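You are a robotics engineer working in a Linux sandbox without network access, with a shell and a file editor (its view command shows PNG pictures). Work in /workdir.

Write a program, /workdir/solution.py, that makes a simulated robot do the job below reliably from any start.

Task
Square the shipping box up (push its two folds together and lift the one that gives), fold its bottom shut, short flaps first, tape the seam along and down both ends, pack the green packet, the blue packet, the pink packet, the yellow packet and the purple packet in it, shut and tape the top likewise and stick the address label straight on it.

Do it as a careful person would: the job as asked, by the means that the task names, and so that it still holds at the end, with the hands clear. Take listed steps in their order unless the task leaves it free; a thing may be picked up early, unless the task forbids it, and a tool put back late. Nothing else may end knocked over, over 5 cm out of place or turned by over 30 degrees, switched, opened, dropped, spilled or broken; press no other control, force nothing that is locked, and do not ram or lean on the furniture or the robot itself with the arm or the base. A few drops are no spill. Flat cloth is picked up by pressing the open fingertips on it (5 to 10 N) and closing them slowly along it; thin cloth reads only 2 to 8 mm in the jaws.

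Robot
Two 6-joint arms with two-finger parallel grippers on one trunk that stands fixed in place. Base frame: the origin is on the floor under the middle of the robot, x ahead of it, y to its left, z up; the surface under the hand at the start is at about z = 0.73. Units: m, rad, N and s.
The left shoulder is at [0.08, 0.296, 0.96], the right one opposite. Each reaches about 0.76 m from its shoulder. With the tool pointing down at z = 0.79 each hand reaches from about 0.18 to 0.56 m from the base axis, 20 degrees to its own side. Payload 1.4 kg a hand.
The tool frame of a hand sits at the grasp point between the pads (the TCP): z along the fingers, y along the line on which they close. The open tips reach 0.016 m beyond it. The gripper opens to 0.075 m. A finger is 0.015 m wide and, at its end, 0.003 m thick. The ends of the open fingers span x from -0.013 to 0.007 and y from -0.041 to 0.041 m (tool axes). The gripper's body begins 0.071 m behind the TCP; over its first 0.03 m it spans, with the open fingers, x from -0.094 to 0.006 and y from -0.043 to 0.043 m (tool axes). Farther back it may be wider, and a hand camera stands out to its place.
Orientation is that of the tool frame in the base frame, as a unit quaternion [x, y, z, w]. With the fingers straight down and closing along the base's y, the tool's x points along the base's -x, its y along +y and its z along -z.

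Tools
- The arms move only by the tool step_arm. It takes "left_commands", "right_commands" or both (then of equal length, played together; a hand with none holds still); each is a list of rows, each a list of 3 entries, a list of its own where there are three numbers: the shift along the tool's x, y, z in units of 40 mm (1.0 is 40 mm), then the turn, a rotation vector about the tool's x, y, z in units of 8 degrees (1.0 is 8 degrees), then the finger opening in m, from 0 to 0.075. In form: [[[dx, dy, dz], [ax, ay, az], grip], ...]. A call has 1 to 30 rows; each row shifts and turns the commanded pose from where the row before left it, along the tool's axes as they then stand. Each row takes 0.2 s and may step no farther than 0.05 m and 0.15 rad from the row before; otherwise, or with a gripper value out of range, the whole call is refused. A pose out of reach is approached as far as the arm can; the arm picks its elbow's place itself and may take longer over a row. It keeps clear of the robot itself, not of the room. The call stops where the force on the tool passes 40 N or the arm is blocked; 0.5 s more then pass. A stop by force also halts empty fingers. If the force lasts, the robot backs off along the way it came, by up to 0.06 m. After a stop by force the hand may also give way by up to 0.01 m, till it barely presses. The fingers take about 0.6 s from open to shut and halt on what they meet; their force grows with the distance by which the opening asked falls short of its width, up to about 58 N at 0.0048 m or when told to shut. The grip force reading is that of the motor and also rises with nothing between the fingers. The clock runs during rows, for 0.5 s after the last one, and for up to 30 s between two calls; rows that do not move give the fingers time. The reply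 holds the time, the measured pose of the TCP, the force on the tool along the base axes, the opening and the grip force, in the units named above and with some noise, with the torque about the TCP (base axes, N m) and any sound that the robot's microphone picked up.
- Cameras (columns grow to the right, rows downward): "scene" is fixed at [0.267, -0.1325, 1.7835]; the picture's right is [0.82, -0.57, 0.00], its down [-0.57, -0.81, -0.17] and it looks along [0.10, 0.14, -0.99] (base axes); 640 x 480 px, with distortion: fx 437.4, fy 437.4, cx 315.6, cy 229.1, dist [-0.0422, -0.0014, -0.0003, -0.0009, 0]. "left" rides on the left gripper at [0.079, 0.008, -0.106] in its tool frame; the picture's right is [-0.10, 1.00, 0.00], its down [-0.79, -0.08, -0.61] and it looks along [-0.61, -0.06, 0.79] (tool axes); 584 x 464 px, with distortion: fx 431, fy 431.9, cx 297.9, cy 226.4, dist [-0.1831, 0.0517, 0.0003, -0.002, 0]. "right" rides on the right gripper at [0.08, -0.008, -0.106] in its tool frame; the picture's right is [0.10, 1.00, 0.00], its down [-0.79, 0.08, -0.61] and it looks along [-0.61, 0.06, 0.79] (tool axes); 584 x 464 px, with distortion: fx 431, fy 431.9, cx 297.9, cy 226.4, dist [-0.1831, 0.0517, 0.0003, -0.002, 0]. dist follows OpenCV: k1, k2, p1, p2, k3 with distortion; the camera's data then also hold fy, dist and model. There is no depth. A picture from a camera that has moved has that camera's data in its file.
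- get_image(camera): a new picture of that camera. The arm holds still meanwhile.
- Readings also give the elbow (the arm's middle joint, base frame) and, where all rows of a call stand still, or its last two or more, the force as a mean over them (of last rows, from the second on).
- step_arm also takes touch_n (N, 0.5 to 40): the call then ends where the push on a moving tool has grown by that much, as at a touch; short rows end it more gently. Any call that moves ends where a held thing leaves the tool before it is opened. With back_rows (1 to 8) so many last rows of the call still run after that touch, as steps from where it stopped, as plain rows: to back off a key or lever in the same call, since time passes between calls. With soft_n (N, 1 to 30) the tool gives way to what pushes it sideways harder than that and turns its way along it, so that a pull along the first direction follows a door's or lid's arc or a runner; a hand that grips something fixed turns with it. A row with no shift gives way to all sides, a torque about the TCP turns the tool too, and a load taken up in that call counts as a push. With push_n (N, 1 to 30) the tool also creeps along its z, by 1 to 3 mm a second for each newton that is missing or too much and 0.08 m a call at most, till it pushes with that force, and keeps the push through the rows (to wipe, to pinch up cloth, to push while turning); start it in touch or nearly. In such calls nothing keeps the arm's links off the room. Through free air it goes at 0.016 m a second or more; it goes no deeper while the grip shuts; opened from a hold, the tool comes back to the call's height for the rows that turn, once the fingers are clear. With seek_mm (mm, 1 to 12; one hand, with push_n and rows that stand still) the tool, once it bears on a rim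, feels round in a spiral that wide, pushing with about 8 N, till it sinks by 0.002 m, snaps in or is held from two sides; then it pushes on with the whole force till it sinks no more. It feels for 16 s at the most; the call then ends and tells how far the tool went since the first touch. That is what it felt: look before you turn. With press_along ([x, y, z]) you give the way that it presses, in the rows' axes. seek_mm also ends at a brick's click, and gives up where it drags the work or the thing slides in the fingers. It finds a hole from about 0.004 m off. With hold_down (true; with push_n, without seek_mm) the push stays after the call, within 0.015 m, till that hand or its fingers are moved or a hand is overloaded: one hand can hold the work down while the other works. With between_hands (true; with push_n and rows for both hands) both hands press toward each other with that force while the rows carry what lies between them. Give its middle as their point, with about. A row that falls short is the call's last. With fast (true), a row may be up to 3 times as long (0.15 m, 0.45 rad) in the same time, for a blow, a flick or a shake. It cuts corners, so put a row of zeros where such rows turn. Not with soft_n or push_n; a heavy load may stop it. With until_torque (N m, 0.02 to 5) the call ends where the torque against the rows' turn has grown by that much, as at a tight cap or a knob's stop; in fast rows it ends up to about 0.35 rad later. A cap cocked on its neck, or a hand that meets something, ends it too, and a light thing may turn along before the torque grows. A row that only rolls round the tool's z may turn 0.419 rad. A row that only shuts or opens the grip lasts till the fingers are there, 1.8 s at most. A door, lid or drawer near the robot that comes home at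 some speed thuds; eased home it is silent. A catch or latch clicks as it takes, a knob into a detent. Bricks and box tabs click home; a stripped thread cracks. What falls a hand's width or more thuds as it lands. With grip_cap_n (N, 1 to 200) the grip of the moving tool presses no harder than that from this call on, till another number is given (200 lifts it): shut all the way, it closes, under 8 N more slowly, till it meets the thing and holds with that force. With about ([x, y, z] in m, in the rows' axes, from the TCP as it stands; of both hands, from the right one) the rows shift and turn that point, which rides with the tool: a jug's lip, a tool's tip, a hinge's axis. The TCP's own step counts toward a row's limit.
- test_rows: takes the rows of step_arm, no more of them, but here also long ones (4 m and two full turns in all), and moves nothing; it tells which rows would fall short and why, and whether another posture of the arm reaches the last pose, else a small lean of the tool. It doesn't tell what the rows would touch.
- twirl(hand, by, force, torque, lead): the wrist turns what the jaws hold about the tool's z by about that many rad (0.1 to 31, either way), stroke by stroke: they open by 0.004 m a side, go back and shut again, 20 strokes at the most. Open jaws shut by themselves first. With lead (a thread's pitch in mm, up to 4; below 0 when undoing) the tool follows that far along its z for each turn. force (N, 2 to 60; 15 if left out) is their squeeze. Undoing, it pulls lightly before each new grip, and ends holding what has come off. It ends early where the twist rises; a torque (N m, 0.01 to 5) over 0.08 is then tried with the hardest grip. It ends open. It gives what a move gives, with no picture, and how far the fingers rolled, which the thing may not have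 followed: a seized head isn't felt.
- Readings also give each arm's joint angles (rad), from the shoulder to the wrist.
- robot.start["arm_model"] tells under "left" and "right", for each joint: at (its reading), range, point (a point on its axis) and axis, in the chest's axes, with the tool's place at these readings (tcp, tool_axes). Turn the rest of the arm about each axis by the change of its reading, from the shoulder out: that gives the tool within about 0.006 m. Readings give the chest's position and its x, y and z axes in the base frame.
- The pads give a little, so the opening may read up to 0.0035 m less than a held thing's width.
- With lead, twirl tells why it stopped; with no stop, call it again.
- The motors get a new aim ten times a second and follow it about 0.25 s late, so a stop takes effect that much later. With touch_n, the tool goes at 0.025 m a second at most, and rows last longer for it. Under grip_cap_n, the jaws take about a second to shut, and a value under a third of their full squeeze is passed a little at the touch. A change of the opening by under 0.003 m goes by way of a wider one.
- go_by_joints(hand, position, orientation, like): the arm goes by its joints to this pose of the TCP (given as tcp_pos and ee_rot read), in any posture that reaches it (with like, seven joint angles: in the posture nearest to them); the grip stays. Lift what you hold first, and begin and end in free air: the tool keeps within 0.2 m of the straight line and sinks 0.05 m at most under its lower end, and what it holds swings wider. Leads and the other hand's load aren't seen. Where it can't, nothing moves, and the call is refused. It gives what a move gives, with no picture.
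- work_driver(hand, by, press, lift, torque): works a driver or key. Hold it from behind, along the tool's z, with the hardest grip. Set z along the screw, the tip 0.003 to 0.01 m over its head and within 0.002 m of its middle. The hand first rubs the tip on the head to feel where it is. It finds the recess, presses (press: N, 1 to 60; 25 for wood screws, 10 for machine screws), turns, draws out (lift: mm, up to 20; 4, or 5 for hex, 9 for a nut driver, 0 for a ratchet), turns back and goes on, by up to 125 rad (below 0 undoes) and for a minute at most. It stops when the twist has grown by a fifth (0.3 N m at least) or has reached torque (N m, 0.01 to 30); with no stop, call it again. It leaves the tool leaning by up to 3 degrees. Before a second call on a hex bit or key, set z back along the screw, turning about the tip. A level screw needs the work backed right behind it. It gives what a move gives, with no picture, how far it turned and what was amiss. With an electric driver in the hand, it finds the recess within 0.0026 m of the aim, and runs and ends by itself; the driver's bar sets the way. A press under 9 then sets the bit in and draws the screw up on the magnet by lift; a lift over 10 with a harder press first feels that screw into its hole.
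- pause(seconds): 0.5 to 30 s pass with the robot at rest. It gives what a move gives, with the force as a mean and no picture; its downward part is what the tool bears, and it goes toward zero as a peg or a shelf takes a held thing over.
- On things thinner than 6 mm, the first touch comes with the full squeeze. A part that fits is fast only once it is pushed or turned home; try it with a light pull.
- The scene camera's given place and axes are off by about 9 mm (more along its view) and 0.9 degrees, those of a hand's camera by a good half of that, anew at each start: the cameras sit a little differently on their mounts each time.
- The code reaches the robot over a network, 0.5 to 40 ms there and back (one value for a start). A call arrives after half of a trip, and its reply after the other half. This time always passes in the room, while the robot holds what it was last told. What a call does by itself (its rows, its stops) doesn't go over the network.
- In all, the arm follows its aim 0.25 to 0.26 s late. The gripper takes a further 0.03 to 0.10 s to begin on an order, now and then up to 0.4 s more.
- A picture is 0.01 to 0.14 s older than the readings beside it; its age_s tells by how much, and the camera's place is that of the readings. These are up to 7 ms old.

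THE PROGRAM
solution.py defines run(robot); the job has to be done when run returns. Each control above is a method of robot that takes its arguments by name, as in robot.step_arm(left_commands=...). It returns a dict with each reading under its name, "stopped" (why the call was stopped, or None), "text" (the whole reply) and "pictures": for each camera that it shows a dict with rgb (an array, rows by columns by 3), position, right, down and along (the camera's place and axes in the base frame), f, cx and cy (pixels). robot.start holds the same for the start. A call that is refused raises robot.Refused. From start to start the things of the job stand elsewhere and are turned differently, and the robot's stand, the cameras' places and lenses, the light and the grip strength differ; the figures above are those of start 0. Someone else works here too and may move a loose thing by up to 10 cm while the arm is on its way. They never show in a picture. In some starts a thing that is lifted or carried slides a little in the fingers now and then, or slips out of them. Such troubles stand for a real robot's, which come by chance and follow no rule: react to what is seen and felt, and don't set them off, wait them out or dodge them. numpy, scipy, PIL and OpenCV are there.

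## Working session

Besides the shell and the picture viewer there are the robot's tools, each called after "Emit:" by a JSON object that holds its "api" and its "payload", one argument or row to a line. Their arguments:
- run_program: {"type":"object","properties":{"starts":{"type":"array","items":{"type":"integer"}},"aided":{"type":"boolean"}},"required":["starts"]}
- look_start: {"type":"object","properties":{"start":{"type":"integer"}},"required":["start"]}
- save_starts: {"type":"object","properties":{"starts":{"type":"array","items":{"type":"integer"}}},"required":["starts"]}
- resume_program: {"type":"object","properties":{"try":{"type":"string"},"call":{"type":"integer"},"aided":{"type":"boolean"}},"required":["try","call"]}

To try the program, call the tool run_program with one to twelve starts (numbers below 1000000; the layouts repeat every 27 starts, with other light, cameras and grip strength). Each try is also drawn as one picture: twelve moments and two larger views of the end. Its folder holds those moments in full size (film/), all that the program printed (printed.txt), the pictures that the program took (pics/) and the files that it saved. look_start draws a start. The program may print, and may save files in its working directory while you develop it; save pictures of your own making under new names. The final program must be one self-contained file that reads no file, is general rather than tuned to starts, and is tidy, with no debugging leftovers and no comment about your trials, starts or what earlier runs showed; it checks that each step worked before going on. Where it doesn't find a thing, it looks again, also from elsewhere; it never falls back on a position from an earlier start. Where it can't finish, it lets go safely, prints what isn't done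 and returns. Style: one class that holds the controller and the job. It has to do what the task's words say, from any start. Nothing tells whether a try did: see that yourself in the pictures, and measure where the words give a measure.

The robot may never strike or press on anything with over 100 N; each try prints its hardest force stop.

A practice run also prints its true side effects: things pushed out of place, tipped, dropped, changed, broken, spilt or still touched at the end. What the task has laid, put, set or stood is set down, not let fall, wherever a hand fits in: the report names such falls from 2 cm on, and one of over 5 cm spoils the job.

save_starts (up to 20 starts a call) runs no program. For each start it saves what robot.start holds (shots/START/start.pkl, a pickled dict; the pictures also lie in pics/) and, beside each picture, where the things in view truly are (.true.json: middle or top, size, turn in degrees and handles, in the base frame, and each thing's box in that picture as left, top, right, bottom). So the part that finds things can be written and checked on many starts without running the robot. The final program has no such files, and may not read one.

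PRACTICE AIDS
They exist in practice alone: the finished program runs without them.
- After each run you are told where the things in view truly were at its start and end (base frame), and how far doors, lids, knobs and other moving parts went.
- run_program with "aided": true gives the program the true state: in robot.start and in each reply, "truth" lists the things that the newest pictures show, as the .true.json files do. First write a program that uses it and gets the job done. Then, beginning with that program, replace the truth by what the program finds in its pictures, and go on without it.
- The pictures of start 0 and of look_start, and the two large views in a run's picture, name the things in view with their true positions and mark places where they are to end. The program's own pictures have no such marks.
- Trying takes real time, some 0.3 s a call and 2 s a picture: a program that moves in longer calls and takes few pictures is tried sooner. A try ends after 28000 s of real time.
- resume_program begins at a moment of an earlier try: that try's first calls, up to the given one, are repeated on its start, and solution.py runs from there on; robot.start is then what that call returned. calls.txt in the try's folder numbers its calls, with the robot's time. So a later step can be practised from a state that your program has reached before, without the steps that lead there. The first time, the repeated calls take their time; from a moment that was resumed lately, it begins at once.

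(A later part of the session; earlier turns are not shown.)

View /workdir/v/a.png

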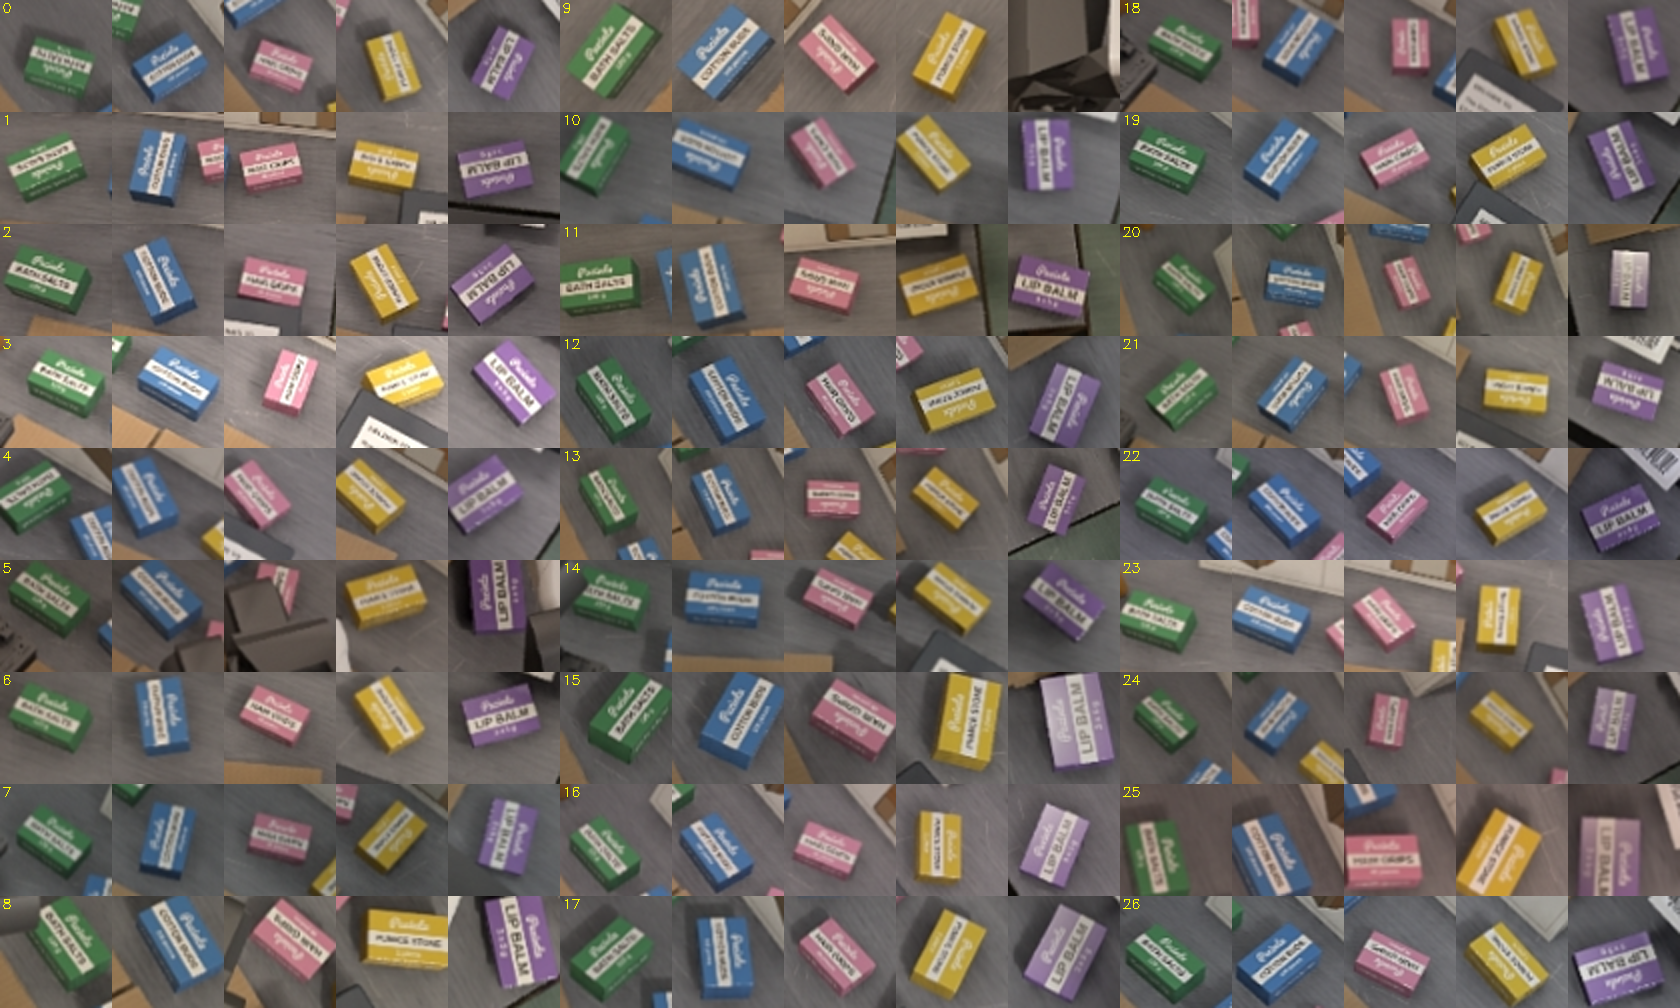

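```bash
cd /workdir; wc -l src/*.py dev/harness.py dev/core.py dev/mk.py dev/dry.py; cat src/00_head.py src/10_arm.py
```

```text
  142 src/00_head.py
  105 src/10_arm.py
  117 src/20_move.py
  165 src/25_room.py
  185 src/30_calib.py
   18 src/40_box.py
   82 src/45_square.py
   82 src/50_turn.py
  112 src/55_flaps.py
   94 src/60_gun.py
   60 src/65_tape.py
  120 src/70_pack.py
   58 src/75_label.py
  155 dev/harness.py
   49 dev/core.py
   23 dev/mk.py
   29 dev/dry.py
 1596 total
"""Square up, tape, pack, close and label a shipping box with two soft six-joint arms."""
from collections import namedtuple
from functools import lru_cache, partial

import cv2
import numpy as np
from scipy.spatial.distance import cdist
from scipy.spatial.transform import Rotation

HANDS = ("left", "right")
SIDE = {"left": 1.0, "right": -1.0}
OTHER = {"left": "right", "right": "left"}
JOINTS = [0, 1, 3, 4, 5, 6]
X, Y, Z = np.eye(3)
OPEN = 0.075
TABLE = 0.73
ARM_ROOT, SHOULDER = np.array([0.06, 0.3, 0.0]), 0.02  # the left arm's upright axis from the chest; the shoulder from it
LINKS = np.array([[0.0, 0.0, 0.264], [-0.06, 0.0, 0.245], [0.0, 0.0, 0.074]])  # of an arm that points straight up
WRIST_TO_TCP = np.array([0.044, 0.0, 0.1662])
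STIFFNESS = np.array([80.0, 80.0, 80.0, 10.0, 10.0, 10.0])  # N m per rad
MOST_STRAIN = 0.5  # rad by which the aim may be turned beyond the hand
MOST_LAG = 0.08  # how far the aim may stay beyond the hand before the arm counts as blocked
FRICTION = np.array([0.005, 0.012, 0.0125, 0.009, 0.008, 0.007])  # rad by which a joint trails its aim

# Postures (joint readings, the same for both arms): out of the way, and a tour that shows every joint's offset.
PARK = np.array([-0.45, -0.5, 1.9, 1.1, 1.57, 0.0])
TOUR = np.array([[0.0, -0.5, 1.9, 1.2, 1.5, -1.7], [0.7, -0.1, 2.4, 0.1, 2.2, -1.7], [0.9, 0.7, 1.2, 1.1, 2.3, -1.8],
                 [0.7, 0.7, 1.1, 0.9, 1.4, -1.3], [-0.1, 0.7, 1.4, 1.2, 0.8, -0.1], [0.4, 0.0, 2.3, 0.0, 0.8, 1.8],
                 [-0.1, 0.5, 1.4, 1.4, 0.8, 1.8], [0.9, 0.5, 1.1, 1.3, 1.8, 1.6], [0.3, 0.0, 1.7, 1.3, 1.5, 0.3]])

# A waypoint: the TCP, the tool's axes, the opening (None keeps it) and the force (and torque) to push with.
Way = namedtuple("Way", "place rot opening push", defaults=(None, (0.0, 0.0, 0.0)))

# The outcome of a search: how roomy the best route is, the route, its joint readings and its parameters.
Choice = namedtuple("Choice", "score route path values")

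# The box. Its axes run along the seam, from the front wall to the back wall, and from the bottom to the top.
# Walls are in the order left, right, front, back; flaps[0] are the bottom's angles (0 open, 90 shut), flaps[1] the top's.
Box = namedtuple("Box", "centre rot skew flaps")
LENGTH, WIDTH, CARD, FLAP = 0.24, 0.17, 0.0035, 0.086
END = LENGTH / 2 + CARD
HALF_HEIGHT = np.array([0.047, 0.047, 0.0505, 0.0505])
REACH = (0.066, 0.066, 0.071, 0.071)  # how far from its crease a flap is pushed
SPREAD = 0.055  # the opening with which one hand holds both long flaps
CREASE = ([0, 16, 60, 100, 150], [0, 1.9, 2.1, 1.7, 1.1])  # a flap's angle, and its moment in N m per m of crease
FLOOR = TABLE + 2 * CARD

PACKETS = {"green": (0.08, 0.05, 0.032), "blue": (0.082, 0.052, 0.03), "pink": (0.068, 0.044, 0.024),
           "yellow": (0.075, 0.046, 0.028), "purple": (0.074, 0.05, 0.024)}
# The short flaps stay shut only if they are bent far down inside, so the packets lie in two layers across the box's middle.
# A slot is a place along the seam, across it and above the floor, and a turn from the seam.
SLOTS = {"green": (0.0, 0.008, 0.0, 0), "blue": (0.0, -0.055, 0.0, 0), "pink": (0.0, 0.002, 0.0, 0),
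         "yellow": (0.0, 0.041, 0.032, 90), "purple": (0.0, -0.041, 0.03, 90)}
BITE = 0.014  # how far below a packet's top the fingertips go

LABEL = np.array([0.114, 0.076])
PINCH = 0.015  # how much of the label's end the fingers take

# The tape gun lying on its side: x to its nose, z up, from the middle of its outline.
ROLLER, ROLLER_RADIUS = np.array([0.139, -0.051, 0.0]), 0.012
ROLL, ROLL_RADIUS = np.array([0.035, 0.008, 0.0]), 0.054
HANDLE = np.array([-0.055, -0.0175, -0.019])  # where the fingertips go
BACKWARD_LEAN = 8.0
TAIL = 0.055  # how far the tape goes down the end walls
WALL_PRESS, TOP_PRESS = 4.7, 6.0  # enough to stick the tape, too little to twist the gun in the jaws
LAST_TILT, CUT_TILT = -52.0, -28.0  # on the far wall the blade stands clear at the first and bites at the second
GUN_MASS, GUN_BALANCE, GUN_HEIGHT = 0.47, np.array([-0.01, -0.005, 0.0]), 0.029
GUN_PARTS = [((-0.093, -0.017, 0.0), (0.062, 0.012, 0.016)), ((0.035, 0.008, 0.0), (0.054, 0.054, 0.029)),
             ((0.115, -0.03, 0.0), (0.038, 0.033, 0.029))]

# Solid things are blocks: a centre, axes and half sizes.
FIXED = [(np.array([0.5, 0.0, TABLE - 0.5]), np.eye(3), np.array([2.0, 2.0, 0.5])),
         (np.array([0.055, 0.0, 0.85]), np.eye(3), np.array([0.115, 0.41, 0.04]))]
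BERTH = 0.016  # the room that moving parts want around them


class Setback(Exception):
    """A step can't be done as things stand."""


class OutOfReach(Setback):
    """The robot has ended a move short of its goal without touching anything."""


def unit(v):
    v = np.asarray(v, float)
    return v / np.sqrt(v @ v)


def turn(vector):
    """Rotation matrix of a rotation vector."""
    return cv2.Rodrigues(np.asarray(vector, float))[0]


def spun(axis, angles):
    """Rotation matrices about the x, y or z axis (0, 1, 2)."""
    out, i, k = np.zeros(np.shape(angles) + (3, 3)), (axis + 1) % 3, (axis + 2) % 3
    cos, sin = np.cos(angles), np.sin(angles)
    out[..., axis, axis], out[..., i, i], out[..., k, k], out[..., k, i], out[..., i, k] = 1, cos, cos, sin, -sin
    return out


def about(axis, degrees):
    return turn(unit(axis) * np.radians(degrees))


def turn_of(matrix):
    """Rotation vector of a rotation matrix."""
    return Rotation.from_matrix(matrix).as_rotvec()


def axes(z, y):
    """Tool axes with the fingers along z, closing as nearly as possible along y."""
    z = unit(z)
    y = unit(y - z * np.dot(y, z))
    return np.array([cross(y, z), y, z]).T


def leaning(forward, leftward, spin=0.0):
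    """Tool axes with the fingers down, leaning toward +x and +y and spun about the vertical by so many degrees."""
    return axes([np.tan(np.radians(forward)), np.tan(np.radians(leftward)), -1], about(Z, spin) @ Y)


def heading(v):
    return np.degrees(np.arctan2(v[1], v[0]))


def touch(point, rot, opening=None, push=(0.0, 0.0, 0.0)):
    """The waypoint that brings the fingertips to a point."""
    return Way(point - rot[:, 2] * 0.015, rot, opening, np.array(push, float))


def skew(v):
    out = np.zeros(v.shape[:-1] + (3, 3))
    out[..., 2, 1], out[..., 0, 2], out[..., 1, 0] = v[..., 0], v[..., 1], v[..., 2]
    return out - np.swapaxes(out, -1, -2)


def cross(a, b):
    return a[..., [1, 2, 0]] * b[..., [2, 0, 1]] - a[..., [2, 0, 1]] * b[..., [1, 2, 0]]


class BoxPacker:
    """Controller and job. Poses are true poses in a frame level with the table; joints are as the motors read them."""

    def __init__(self, robot):
        self.robot = robot
        self.state = robot.start
        self.base = (np.array(self.state["chest axes"]).T, np.array(self.state["chest position"]))
        self.low, self.high = np.array(self.state["arm_model"]["left"]["range"])[JOINTS].T
        self.low[2] = 0.4  # short of the straight elbow
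        self.offset = {hand: np.zeros(6) for hand in HANDS}
        self.aim = {hand: self.joints(hand) for hand in HANDS}
        self.goal = dict(self.aim)
        self.lead = {hand: np.zeros(6) for hand in HANDS}
        self.push = {hand: np.zeros(6) for hand in HANDS}
        self.grip = dict.fromkeys(HANDS, OPEN)
        self.load = dict.fromkeys(HANDS)
        self.cargo = {hand: np.zeros((0, 5)) for hand in HANDS}
        self.adrift = set()
        self.random = np.random.default_rng(0)
        self.box, self.things, self.packed = None, {}, {}
        self.mount, self.lens = {}, {}
        for name, picture in self.state["pictures"].items():
            place = np.array(picture["position"])
            rot = Rotation.from_matrix(np.column_stack([picture[k] for k in ("right", "down", "along")])).as_matrix()
            if name in HANDS:
                tcp, tool = self.forward(name, self.joints(name))[:2]
                place, rot = tool.T @ (place - tcp), tool.T @ rot
            self.mount[name] = (place, rot)
            self.lens[name] = (np.array([[picture["f"], 0, picture["cx"]], [0, picture["fy"], picture["cy"]], [0, 0, 1]]),
                               np.array(picture["dist"], float))

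    # ---------------------------------------------------------------- kinematics (for one posture or a stack)

    def forward(self, hand, q):
        """TCP, tool axes, and a point and the direction of each joint's axis."""
        side, (chest, origin) = SIDE[hand], self.base
        plane = chest @ spun(2, -side * q[..., 0])
        links = plane[..., None, :, :] @ spun(1, np.cumsum(q[..., 1:4], -1))
        tool = links[..., 2, :, :] @ spun(0, side * (np.pi / 2 - q[..., 4])) @ spun(2, -side * q[..., 5])
        points, spins = np.zeros(q.shape + (3,)), np.empty(q.shape + (3,))
        points[..., 0, :] = origin + chest @ (ARM_ROOT * [1, side, 1])
        points[..., 1, :] = plane[..., 0] * SHOULDER
        points[..., 2:5, :] = (links @ LINKS[:, :, None])[..., 0]
        points = np.cumsum(points, -2)
        spins[..., 0, :], spins[..., 1:4, :] = -side * chest[:, 2], plane[..., None, :, 1]
        spins[..., 4, :], spins[..., 5, :] = -side * links[..., 2, :, 0], -side * tool[..., 2]
        return points[..., 5, :] + tool @ WRIST_TO_TCP, tool, points, spins

    def sag(self, hand, q):
        """How far the links lie from the motors' readings under their own weight and the load."""
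        tcp, rot, points, spins = self.forward(hand, q)
        mass, centre = self.load[hand] or (0.0, np.zeros(3))
        masses = np.array([0.0, 1.3, 0.9, 0.45, 0.35, 0.75 + mass])
        last = tcp + rot @ (0.75 * np.array([-0.035, 0, -0.095]) + mass * centre) / masses[5]
        centres = np.concatenate([(points[..., :5, :] + points[..., 1:, :]) / 2, last[..., None, :]], -2)
        beyond = np.triu(np.ones((6, 6))) * masses
        lever = beyond @ centres - beyond.sum(1)[:, None] * points
        torque = 9.81 * (spins[..., 1] * lever[..., 0] - spins[..., 0] * lever[..., 1]) * [0, 1, 1, 1, 1, 1]
        return np.radians(torque * [0, 0.04, 0.04, 0.25, 0.25, 0.25] + 0.15 * np.tanh(torque / 0.05))

    def true_joints(self, hand, q):
        return q + self.offset[hand] + self.sag(hand, q)

    def pose_at(self, hand, q):
        return self.forward(hand, self.true_joints(hand, q))[:2]

    def joints(self, hand):
        return np.array(self.state[hand + "_joint angles"])[JOINTS]

    def pose(self, hand):
        """Where the hand truly is."""
        return self.pose_at(hand, self.joints(hand))

    def target(self, hand):
        """Where the hand was last sent."""
        return self.pose_at(hand, self.goal[hand])

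    def inverse(self, hand, place, rot):
        """Elbow-up joint readings for a pose; they leave their range the more, the farther it is out of reach."""
        side, (chest, origin) = SIDE[hand], self.base
        wrist = (place - rot @ WRIST_TO_TCP - origin) @ chest - ARM_ROOT * [1, side, 1]
        yaw = np.arctan2(wrist[..., 1], wrist[..., 0])
        tool = spun(2, -yaw) @ chest.T @ rot
        pitch = np.arctan2(-tool[..., 2, 2], tool[..., 0, 2]) + np.pi / 2
        out = np.hypot(wrist[..., 0], wrist[..., 1]) - SHOULDER - LINKS[2, 2] * np.sin(pitch)
        up = wrist[..., 2] - LINKS[2, 2] * np.cos(pitch)
        upper, fore = np.linalg.norm(LINKS[:2], axis=1)
        stretch = (out ** 2 + up ** 2 - upper ** 2 - fore ** 2) / (2 * upper * fore)
        bend = np.arccos(np.clip(stretch, -1, 1)) - np.maximum(stretch - 1, 0)
        shoulder = np.arctan2(out, up) - np.arctan2(fore * np.sin(bend), upper + fore * np.cos(bend))
        elbow = bend - np.arctan2(LINKS[1, 0], LINKS[1, 2])
        q = np.stack([-side * yaw, shoulder, elbow, pitch - shoulder - elbow, np.arccos(np.clip(-side * tool[..., 1, 2], -1, 1)),
                      -side * np.arctan2(tool[..., 1, 0], tool[..., 1, 1])], -1)
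        return q - self.offset[hand] - self.sag(hand, q)

    def slack(self, q):
        """How far the joints are from the nearest end of their range."""
        return np.minimum(q - self.low, self.high - q).min()

    def posture(self, hand, place, rot):
        q = self.inverse(hand, place, rot)
        if self.slack(q) < 0.03:
            raise Setback("a pose is out of the %s arm's reach" % hand)
        return q
```

```bash
cd /workdir; cat src/20_move.py src/25_room.py
```

```text
    # ---------------------------------------------------------------- motion

    def wrench_map(self, hand, q):
        """Joint torques per force and torque at the TCP, and the wrench that bears the hand's load."""
        tcp, rot, points, spins = self.forward(hand, q + self.offset[hand])
        mass, centre = self.load[hand] or (0.0, np.zeros(3))
        weight = 9.81 * mass * Z
        return np.hstack([cross(spins, tcp - points), spins]), np.r_[weight, cross(rot @ centre, weight)]

    def effort(self, hand, arm=np.zeros(3)):
        """The force with which the hand pushes, so far from the TCP, from how far its joints trail their aim."""
        q = self.joints(hand)
        jac, load = self.wrench_map(hand, q)
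        torque = STIFFNESS * (self.aim[hand] - q - 0.7 * self.lead[hand]) - jac @ load
        trust = 1 / (STIFFNESS * FRICTION)
        return np.linalg.lstsq((jac[:, :3] + jac[:, 3:] @ skew(arm)) * trust[:, None], torque * trust, rcond=None)[0]

    def bear_down(self, hand, way, force):
        """The waypoint with the fingertips pressing down with a force, or with as much of it as the arm can keep up."""
        jac = self.wrench_map(hand, self.inverse(hand, *way[:2]))[0][:, :3]
        push = -Z * min(force, MOST_LAG / np.linalg.norm(jac.T @ (jac[:, 2] / STIFFNESS)))
        return way._replace(push=np.r_[push, cross(way.rot[:, 2] * 0.015, push)])

    def send(self, tracks, **options):
        """Play tracks (hand -> a row each of joints, opening and push)."""
        count = max(len(track) for track in tracks.values())
        for first in range(0, count, 30):
            commands = {}
            for hand, track in tracks.items():
                place, rot = self.forward(hand, self.aim[hand])[:2]
                rows = []
                for i in range(first, min(count, first + 30)):
                    q, self.grip[hand], self.push[hand] = track[min(i, len(track) - 1)]
                    self.lead[hand] = np.clip(self.lead[hand] + 4 * (q - self.goal[hand]), -FRICTION, FRICTION)
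                    jac, load = self.wrench_map(hand, q)
                    strain = jac @ (self.push[hand] + load) / STIFFNESS
                    strain *= min(1.0, MOST_STRAIN / (np.linalg.norm(jac[:, 3:].T @ strain) + 1e-9))
                    aim = np.clip(q + self.lead[hand] + strain, self.low + 0.02, self.high - 0.02)
                    while True:
                        new_place, new_rot = self.forward(hand, aim)[:2]
                        shift, twist = rot.T @ (new_place - place), turn_of(rot.T @ new_rot)
                        if np.linalg.norm(shift) < 0.049 and np.linalg.norm(twist) < 0.148:
                            break
                        aim = aim + 0.15 * (self.aim[hand] - aim)
                    self.goal[hand], self.aim[hand] = q, aim
                    rows.append([(shift / 0.04).tolist(), (np.degrees(twist) / 8).tolist(), float(self.grip[hand])])
                    place, rot = new_place, new_rot
                commands[hand + "_commands"] = rows
            self.state = self.robot.step_arm(**commands, **options)
            if self.state["stopped"] or "out of reach" in self.state["text"]:
                for hand in tracks:
                    self.goal[hand], self.aim[hand] = self.joints(hand), self.joints(hand)
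                    self.lead[hand], self.push[hand] = np.zeros(6), np.zeros(6)
                self.adrift |= set(tracks)
                raise Setback(self.state["stopped"]) if self.state["stopped"] else OutOfReach("a pose is out of reach")

    def resync(self):
        """After a stop the robot's aim is known only roughly. In free air, set it anew."""
        for hand in sorted(self.adrift):
            place, rot = self.forward(hand, self.aim[hand])[:2]
            back = np.array(self.state["chest axes"]).T @ self.base[0].T
            place = self.state["chest position"] + back @ (place - self.base[1])
            try:
                self.state = self.robot.go_by_joints(hand=hand, position=place.tolist(),
                                                     orientation=Rotation.from_matrix(back @ rot).as_quat().tolist(),
                                                     like=self.state[hand + "_joint angles"])
                self.adrift.discard(hand)
            except self.robot.Refused:
                pass

    @staticmethod
    def rows_between(a, b, speed):
        """How many rows it takes from one pose to another."""
        return max(np.linalg.norm(b[0] - a[0]) / min(0.042, speed * 0.2),
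                   np.linalg.norm(turn_of(a[1].T @ b[1])) / min(0.13, speed * 0.8 + 0.03))

    def swing(self, speed=0.2, **paths):
        """Go through joint readings, or lists of them, on straight lines in joint space."""
        self.resync()
        tracks = {}
        for hand, path in paths.items():
            here, rows = self.goal[hand], []
            for there in np.reshape(path, (-1, 6)):
                shares = np.linspace(0, 1, 13)
                poses = [self.forward(hand, here + (there - here) * share) for share in shares]
                clock = np.cumsum([0] + [self.rows_between(a, b, speed) + 1e-6 for a, b in zip(poses, poses[1:])])
                rows += [here + (there - here) * np.interp(t, clock, shares) for t in np.linspace(0, clock[-1], int(clock[-1]) + 2)[1:]]
                rows.append(there)
                here = there
            tracks[hand] = [(q, self.grip[hand], np.zeros(6)) for q in rows[:-1]]
        self.send(tracks)

    def move(self, speed=0.1, wait=0, options=None, **routes):
        """Move one hand or both on straight lines through a waypoint or a list of them."""
        routes = {hand: route if isinstance(route, list) else [route] for hand, route in routes.items()}
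        here = {hand: Way(*self.target(hand), self.grip[hand], self.push[hand]) for hand in routes}
        tracks = {hand: [] for hand in routes}
        for k in range(max(len(route) for route in routes.values())):
            there, count = {}, 1
            for hand, route in routes.items():
                way = Way(*route[min(k, len(route) - 1)])
                there[hand] = way._replace(opening=here[hand].opening if way.opening is None else way.opening,
                                           push=np.r_[way.push, np.zeros(3)][:6])
                count = max(count, self.rows_between(here[hand], way, speed),
                            np.linalg.norm((there[hand].push - here[hand].push)[:3]) / (1 + 10 * speed))
            for hand in routes:
                a, b = here[hand], there[hand]
                twist = turn_of(a.rot.T @ b.rot)
                tracks[hand] += [(self.posture(hand, a.place + (b.place - a.place) * share, a.rot @ turn(twist * share)),
                                  b.opening, a.push + (b.push - a.push) * share)
                                 for share in np.linspace(0, 1, int(np.ceil(count)) + 1)[1:]]
            here = there
        self.send({hand: track + track[-1:] * wait for hand, track in tracks.items()}, **(options or {}))

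    def fingers(self, wait=3, options=None, **openings):
        self.send({hand: [(self.goal[hand], opening, self.push[hand])] * wait for hand, opening in openings.items()},
                         **(options or {}))

    # ---------------------------------------------------------------- clearance

    @staticmethod
    @lru_cache(maxsize=None)
    def hand_shape(opening):
        """Balls on a gripper and its camera, in the tool frame: x, y, z, radius and the room that each wants at work."""
        points = []
        for z in (0.015, 0.005, -0.005, -0.02, -0.04, -0.055):
            back = np.interp(-z, [-0.015, 0, 0.02, 0.04, 0.055], [0.006, 0.019, 0.038, 0.06, 0.092])
            thick = np.interp(-z, [-0.015, 0, 0.02, 0.04, 0.055], [0.002, 0.005, 0.012, 0.022, 0.028])
            points += [(x, s * (opening / 2 + y), z) for x in np.linspace(0.005, -back, 2 + int(back / 0.025))
                       for s in (1, -1) for y in (0, thick)]
        wide = max(0.047, opening / 2 + 0.028)
        points += [(x, y, z) for x in np.linspace(0.006, -0.094, 5) for y in np.linspace(-wide, wide, 5) for z in (-0.064, -0.09)]
        points += [(x, y, z) for x in (0.06, 0.08, 0.1) for y in (-0.025, 0, 0.025) for z in (-0.1, -0.122, -0.145)]
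        balls = [(*point, 0.0) for point in points] + [(x, 0, -0.125, 0.01) for x in (0.0, 0.02, 0.04)]
        balls = np.array(balls + [(-0.045, 0, z, 0.032) for z in (-0.11, -0.13, -0.15, -0.17, -0.2)])
        return np.c_[balls, np.minimum(BERTH, 0.17 * (0.008 - balls[:, 2]))]

    def body(self, hand, q, opening=None):
        """The balls of an arm, its gripper and its cargo in the base frame."""
        tcp, rot, points, spins = self.forward(hand, q + self.offset[hand])
        balls = np.vstack([self.hand_shape(round(self.grip[hand] if opening is None else opening, 3)), self.cargo[hand]])
        balls[:, :3] = tcp + balls[:, :3] @ rot.T
        shares, fore = np.linspace(0, 1, 7)[:, None], points[3] - points[2]
        knee = points[2] + 0.057 * fore - 0.231 * cross(spins[2], fore)
        links = np.vstack([points[1] + (points[2] - points[1]) * shares[3:], knee + (points[3] - knee) * shares, points[4],
                           (points[2] + knee) / 2 + spins[2] * [[0.025], [-0.025]]])
        motor = points[[4, 4, 3]] + SIDE[hand] * spins[4] * [[0.035], [0.07], [0.045]]
        return np.vstack([balls, np.c_[links, np.full((len(links), 2), [0.04, BERTH])], np.c_[motor, np.full((3, 2), [0.033, BERTH])]])

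    def blocks(self, box=None, but=()):
        """Everything solid, stacked; the box may be given in another state."""
        found = FIXED + [block for name, blocks in self.things.items() if name not in but for block in blocks]
        box = box or self.box
        if "box" not in but and box:
            found = found + self.panels(box) + [(box.centre + box.rot @ centre, box.rot @ rot, half) for centre, rot, half in self.packed.values()]
        return tuple(np.array(part) for part in zip(*found))

    def on_table(self, point, margin):
        return point[0] > self.edges[0] + margin and point[1] > self.edges[1] + margin

    @staticmethod
    def gaps(points, blocks):
        """Signed distance of each point from the nearest block."""
        centres, rots, halves = blocks
        beyond = np.abs((points - centres[:, None]) @ rots) - halves[:, None]
        return (np.sqrt((np.maximum(beyond, 0) ** 2).sum(-1)) + np.minimum(beyond.max(-1), 0)).min(0)

    def room(self, balls, blocks, other=None, at_work=True):
        """The least share of its wanted room that any ball has from blocks, and from the other arm's balls."""
        want = balls[:, 4] if at_work else np.full(len(balls), BERTH)
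        share = ((self.gaps(balls[:, :3], blocks) - balls[:, 3])[want > 0] / want[want > 0]).min()
        apart = np.inf if other is None else ((cdist(balls[:, :3], other[:, :3]) - other[:, 3]).min(1) - balls[:, 3]).min()
        return np.array([share, apart / (2 * BERTH)])

    def rate(self, hand, route, scenes, others, floor):
        """How much room a route leaves, to things and to the joints' ends, and its joint readings."""
        path = self.inverse(hand, np.array([way.place for way in route]), np.array([way.rot for way in route]))
        score = min(1.5, self.slack(path) / 0.12)
        for k in self.random.permutation(len(route)):
            if score <= floor:
                break
            score = min(score, *self.room(self.body(hand, path[k], route[k].opening), scenes[k], others[k]))
        return score, path

    def choose(self, hand, make, low, high, scenes=None, others=None, first=None, tries=300, enough=1.0, cost=0.0):
        """Search between low and high for the parameters from which make() builds the roomiest route.

        Each parameter may have a cost per unit by which it differs from the first guess.
        """
        low, high = np.array(low, float), np.array(high, float)
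        first = (low + high) / 2 if first is None else np.clip(first, low, high)
        best = []
        for i in range(tries):
            if i == 0:
                guess = first
            elif i < tries / 4:
                guess = self.random.uniform(low, high)
            else:
                parent = best[self.random.integers(len(best) if i < 0.75 * tries else 1)].values
                guess = np.clip(parent + (high - low) * self.random.normal(0, 0.15 - 0.13 * i / tries, len(low)), low, high)
            route, price = make(*guess), np.sum(cost * np.abs(guess - first))
            scenes = scenes or [self.blocks()] * len(route)
            score, path = self.rate(hand, route, scenes, others or [None] * len(route), best[4].score + price if i > 4 else -np.inf)
            best = sorted(best + [Choice(min(score, enough) - price, route, path, guess)], key=lambda choice: -choice.score)[:5]
            if best[0].score >= enough:
                break
        return best[0]

    def find_way(self, hand, goal, openings, apart):
        """Joint readings that lead to a goal round whatever is in the way, keeping so much room from the other arm."""
        scene, other = self.blocks(), self.body(OTHER[hand], self.goal[OTHER[hand]])
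        reach = np.array([1.0, 1.0, 0.9, 0.6, 0.5, 0.3])

        def room(q):
            return np.min([self.room(self.body(hand, q, gap), scene, other, False) for gap in openings], 0) / [1.5, apart]

        def nearby(q, spread):
            return np.clip(q + self.random.normal(0, spread, 6) / reach, self.low + 0.1, self.high - 0.1)

        def back_out(q):
            branch = [q]
            while room(branch[-1]).min() < 1 and len(branch) < 12:
                branch.append(max([branch[-1]] + [nearby(branch[-1], 0.012) for _ in range(25)], key=lambda q: np.minimum(room(q), 1.1).sum()))
            return branch

        trees = [[back_out(q)] for q in (self.goal[hand], goal)]
        marks = np.array(trees[0][0] + trees[1][0])
        tight = np.array([room(q) for q in marks]) - 0.1

        def free(a, b):
            count = int(np.linalg.norm((b - a) * reach) / 0.03) + 1
            for share in self.random.permutation(count) + 1:
                q = a + (b - a) * share / count
                if (room(q) < np.minimum(1, (tight + 3.3 * np.linalg.norm((marks - q) * reach, axis=1)[:, None]).min(0))).any():
                    return False
            return True

        def length(path):
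            return np.linalg.norm(np.diff(path, axis=0) * reach, axis=1).sum()

        path = trees[0][0] + trees[1][0][::-1] if free(trees[0][0][-1], trees[1][0][-1]) else None
        for i in range(3000):
            if path:
                break
            grown, far = trees[i % 2], trees[1 - i % 2]
            centre = grown[self.random.integers(len(grown))][-1] if i % 3 else (grown[0][-1] + far[0][-1]) / 2
            q = nearby(centre, self.random.uniform(0.03, 0.4))
            branch = min(grown, key=lambda branch: length([branch[-1], q]))
            if free(branch[-1], q):
                grown.append(branch + [q])
                meet = min(far, key=lambda branch: length([branch[-1], q]))
                if free(q, meet[-1]):
                    path = (grown[-1] + meet[::-1])[::1 if i % 2 == 0 else -1]
        if not path:
            raise Setback("no free way for the %s arm" % hand)
        for i in range(30 + 5 * len(path)):
            if len(path) == 2:
                break
            k = self.random.integers(1, len(path) - 1)
            between = path[k - 1] + (path[k + 1] - path[k - 1]) * self.random.uniform()
            moved = path[k] + (between - path[k]) * self.random.uniform(0.1, 0.7) * (self.random.uniform(size=6) < 0.6)
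            if free(path[k - 1], path[k + 1]):
                del path[k]
            elif length([path[k - 1], moved, path[k + 1]]) < length(path[k - 1:k + 2]) and free(path[k - 1], moved) \
                    and free(moved, path[k + 1]):
                path[k] = moved
        return path[1:]

    def travel(self, hand, goal, opening=None, speed=0.2):
        """Go to joint readings through free air. If the robot finds the way too near its other arm, take a wider one."""
        opening = self.grip[hand] if opening is None else opening
        if np.abs(goal - self.goal[hand]).max() < 1e-3 and opening == self.grip[hand]:
            return
        for apart in (1.8, 2.6, 3.4):
            path = self.find_way(hand, goal, {self.grip[hand], opening}, apart)
            self.grip[hand] = opening
            try:
                return self.swing(speed, **{hand: path})
            except OutOfReach:
                continue
        raise Setback("the %s arm can't get there" % hand)
```

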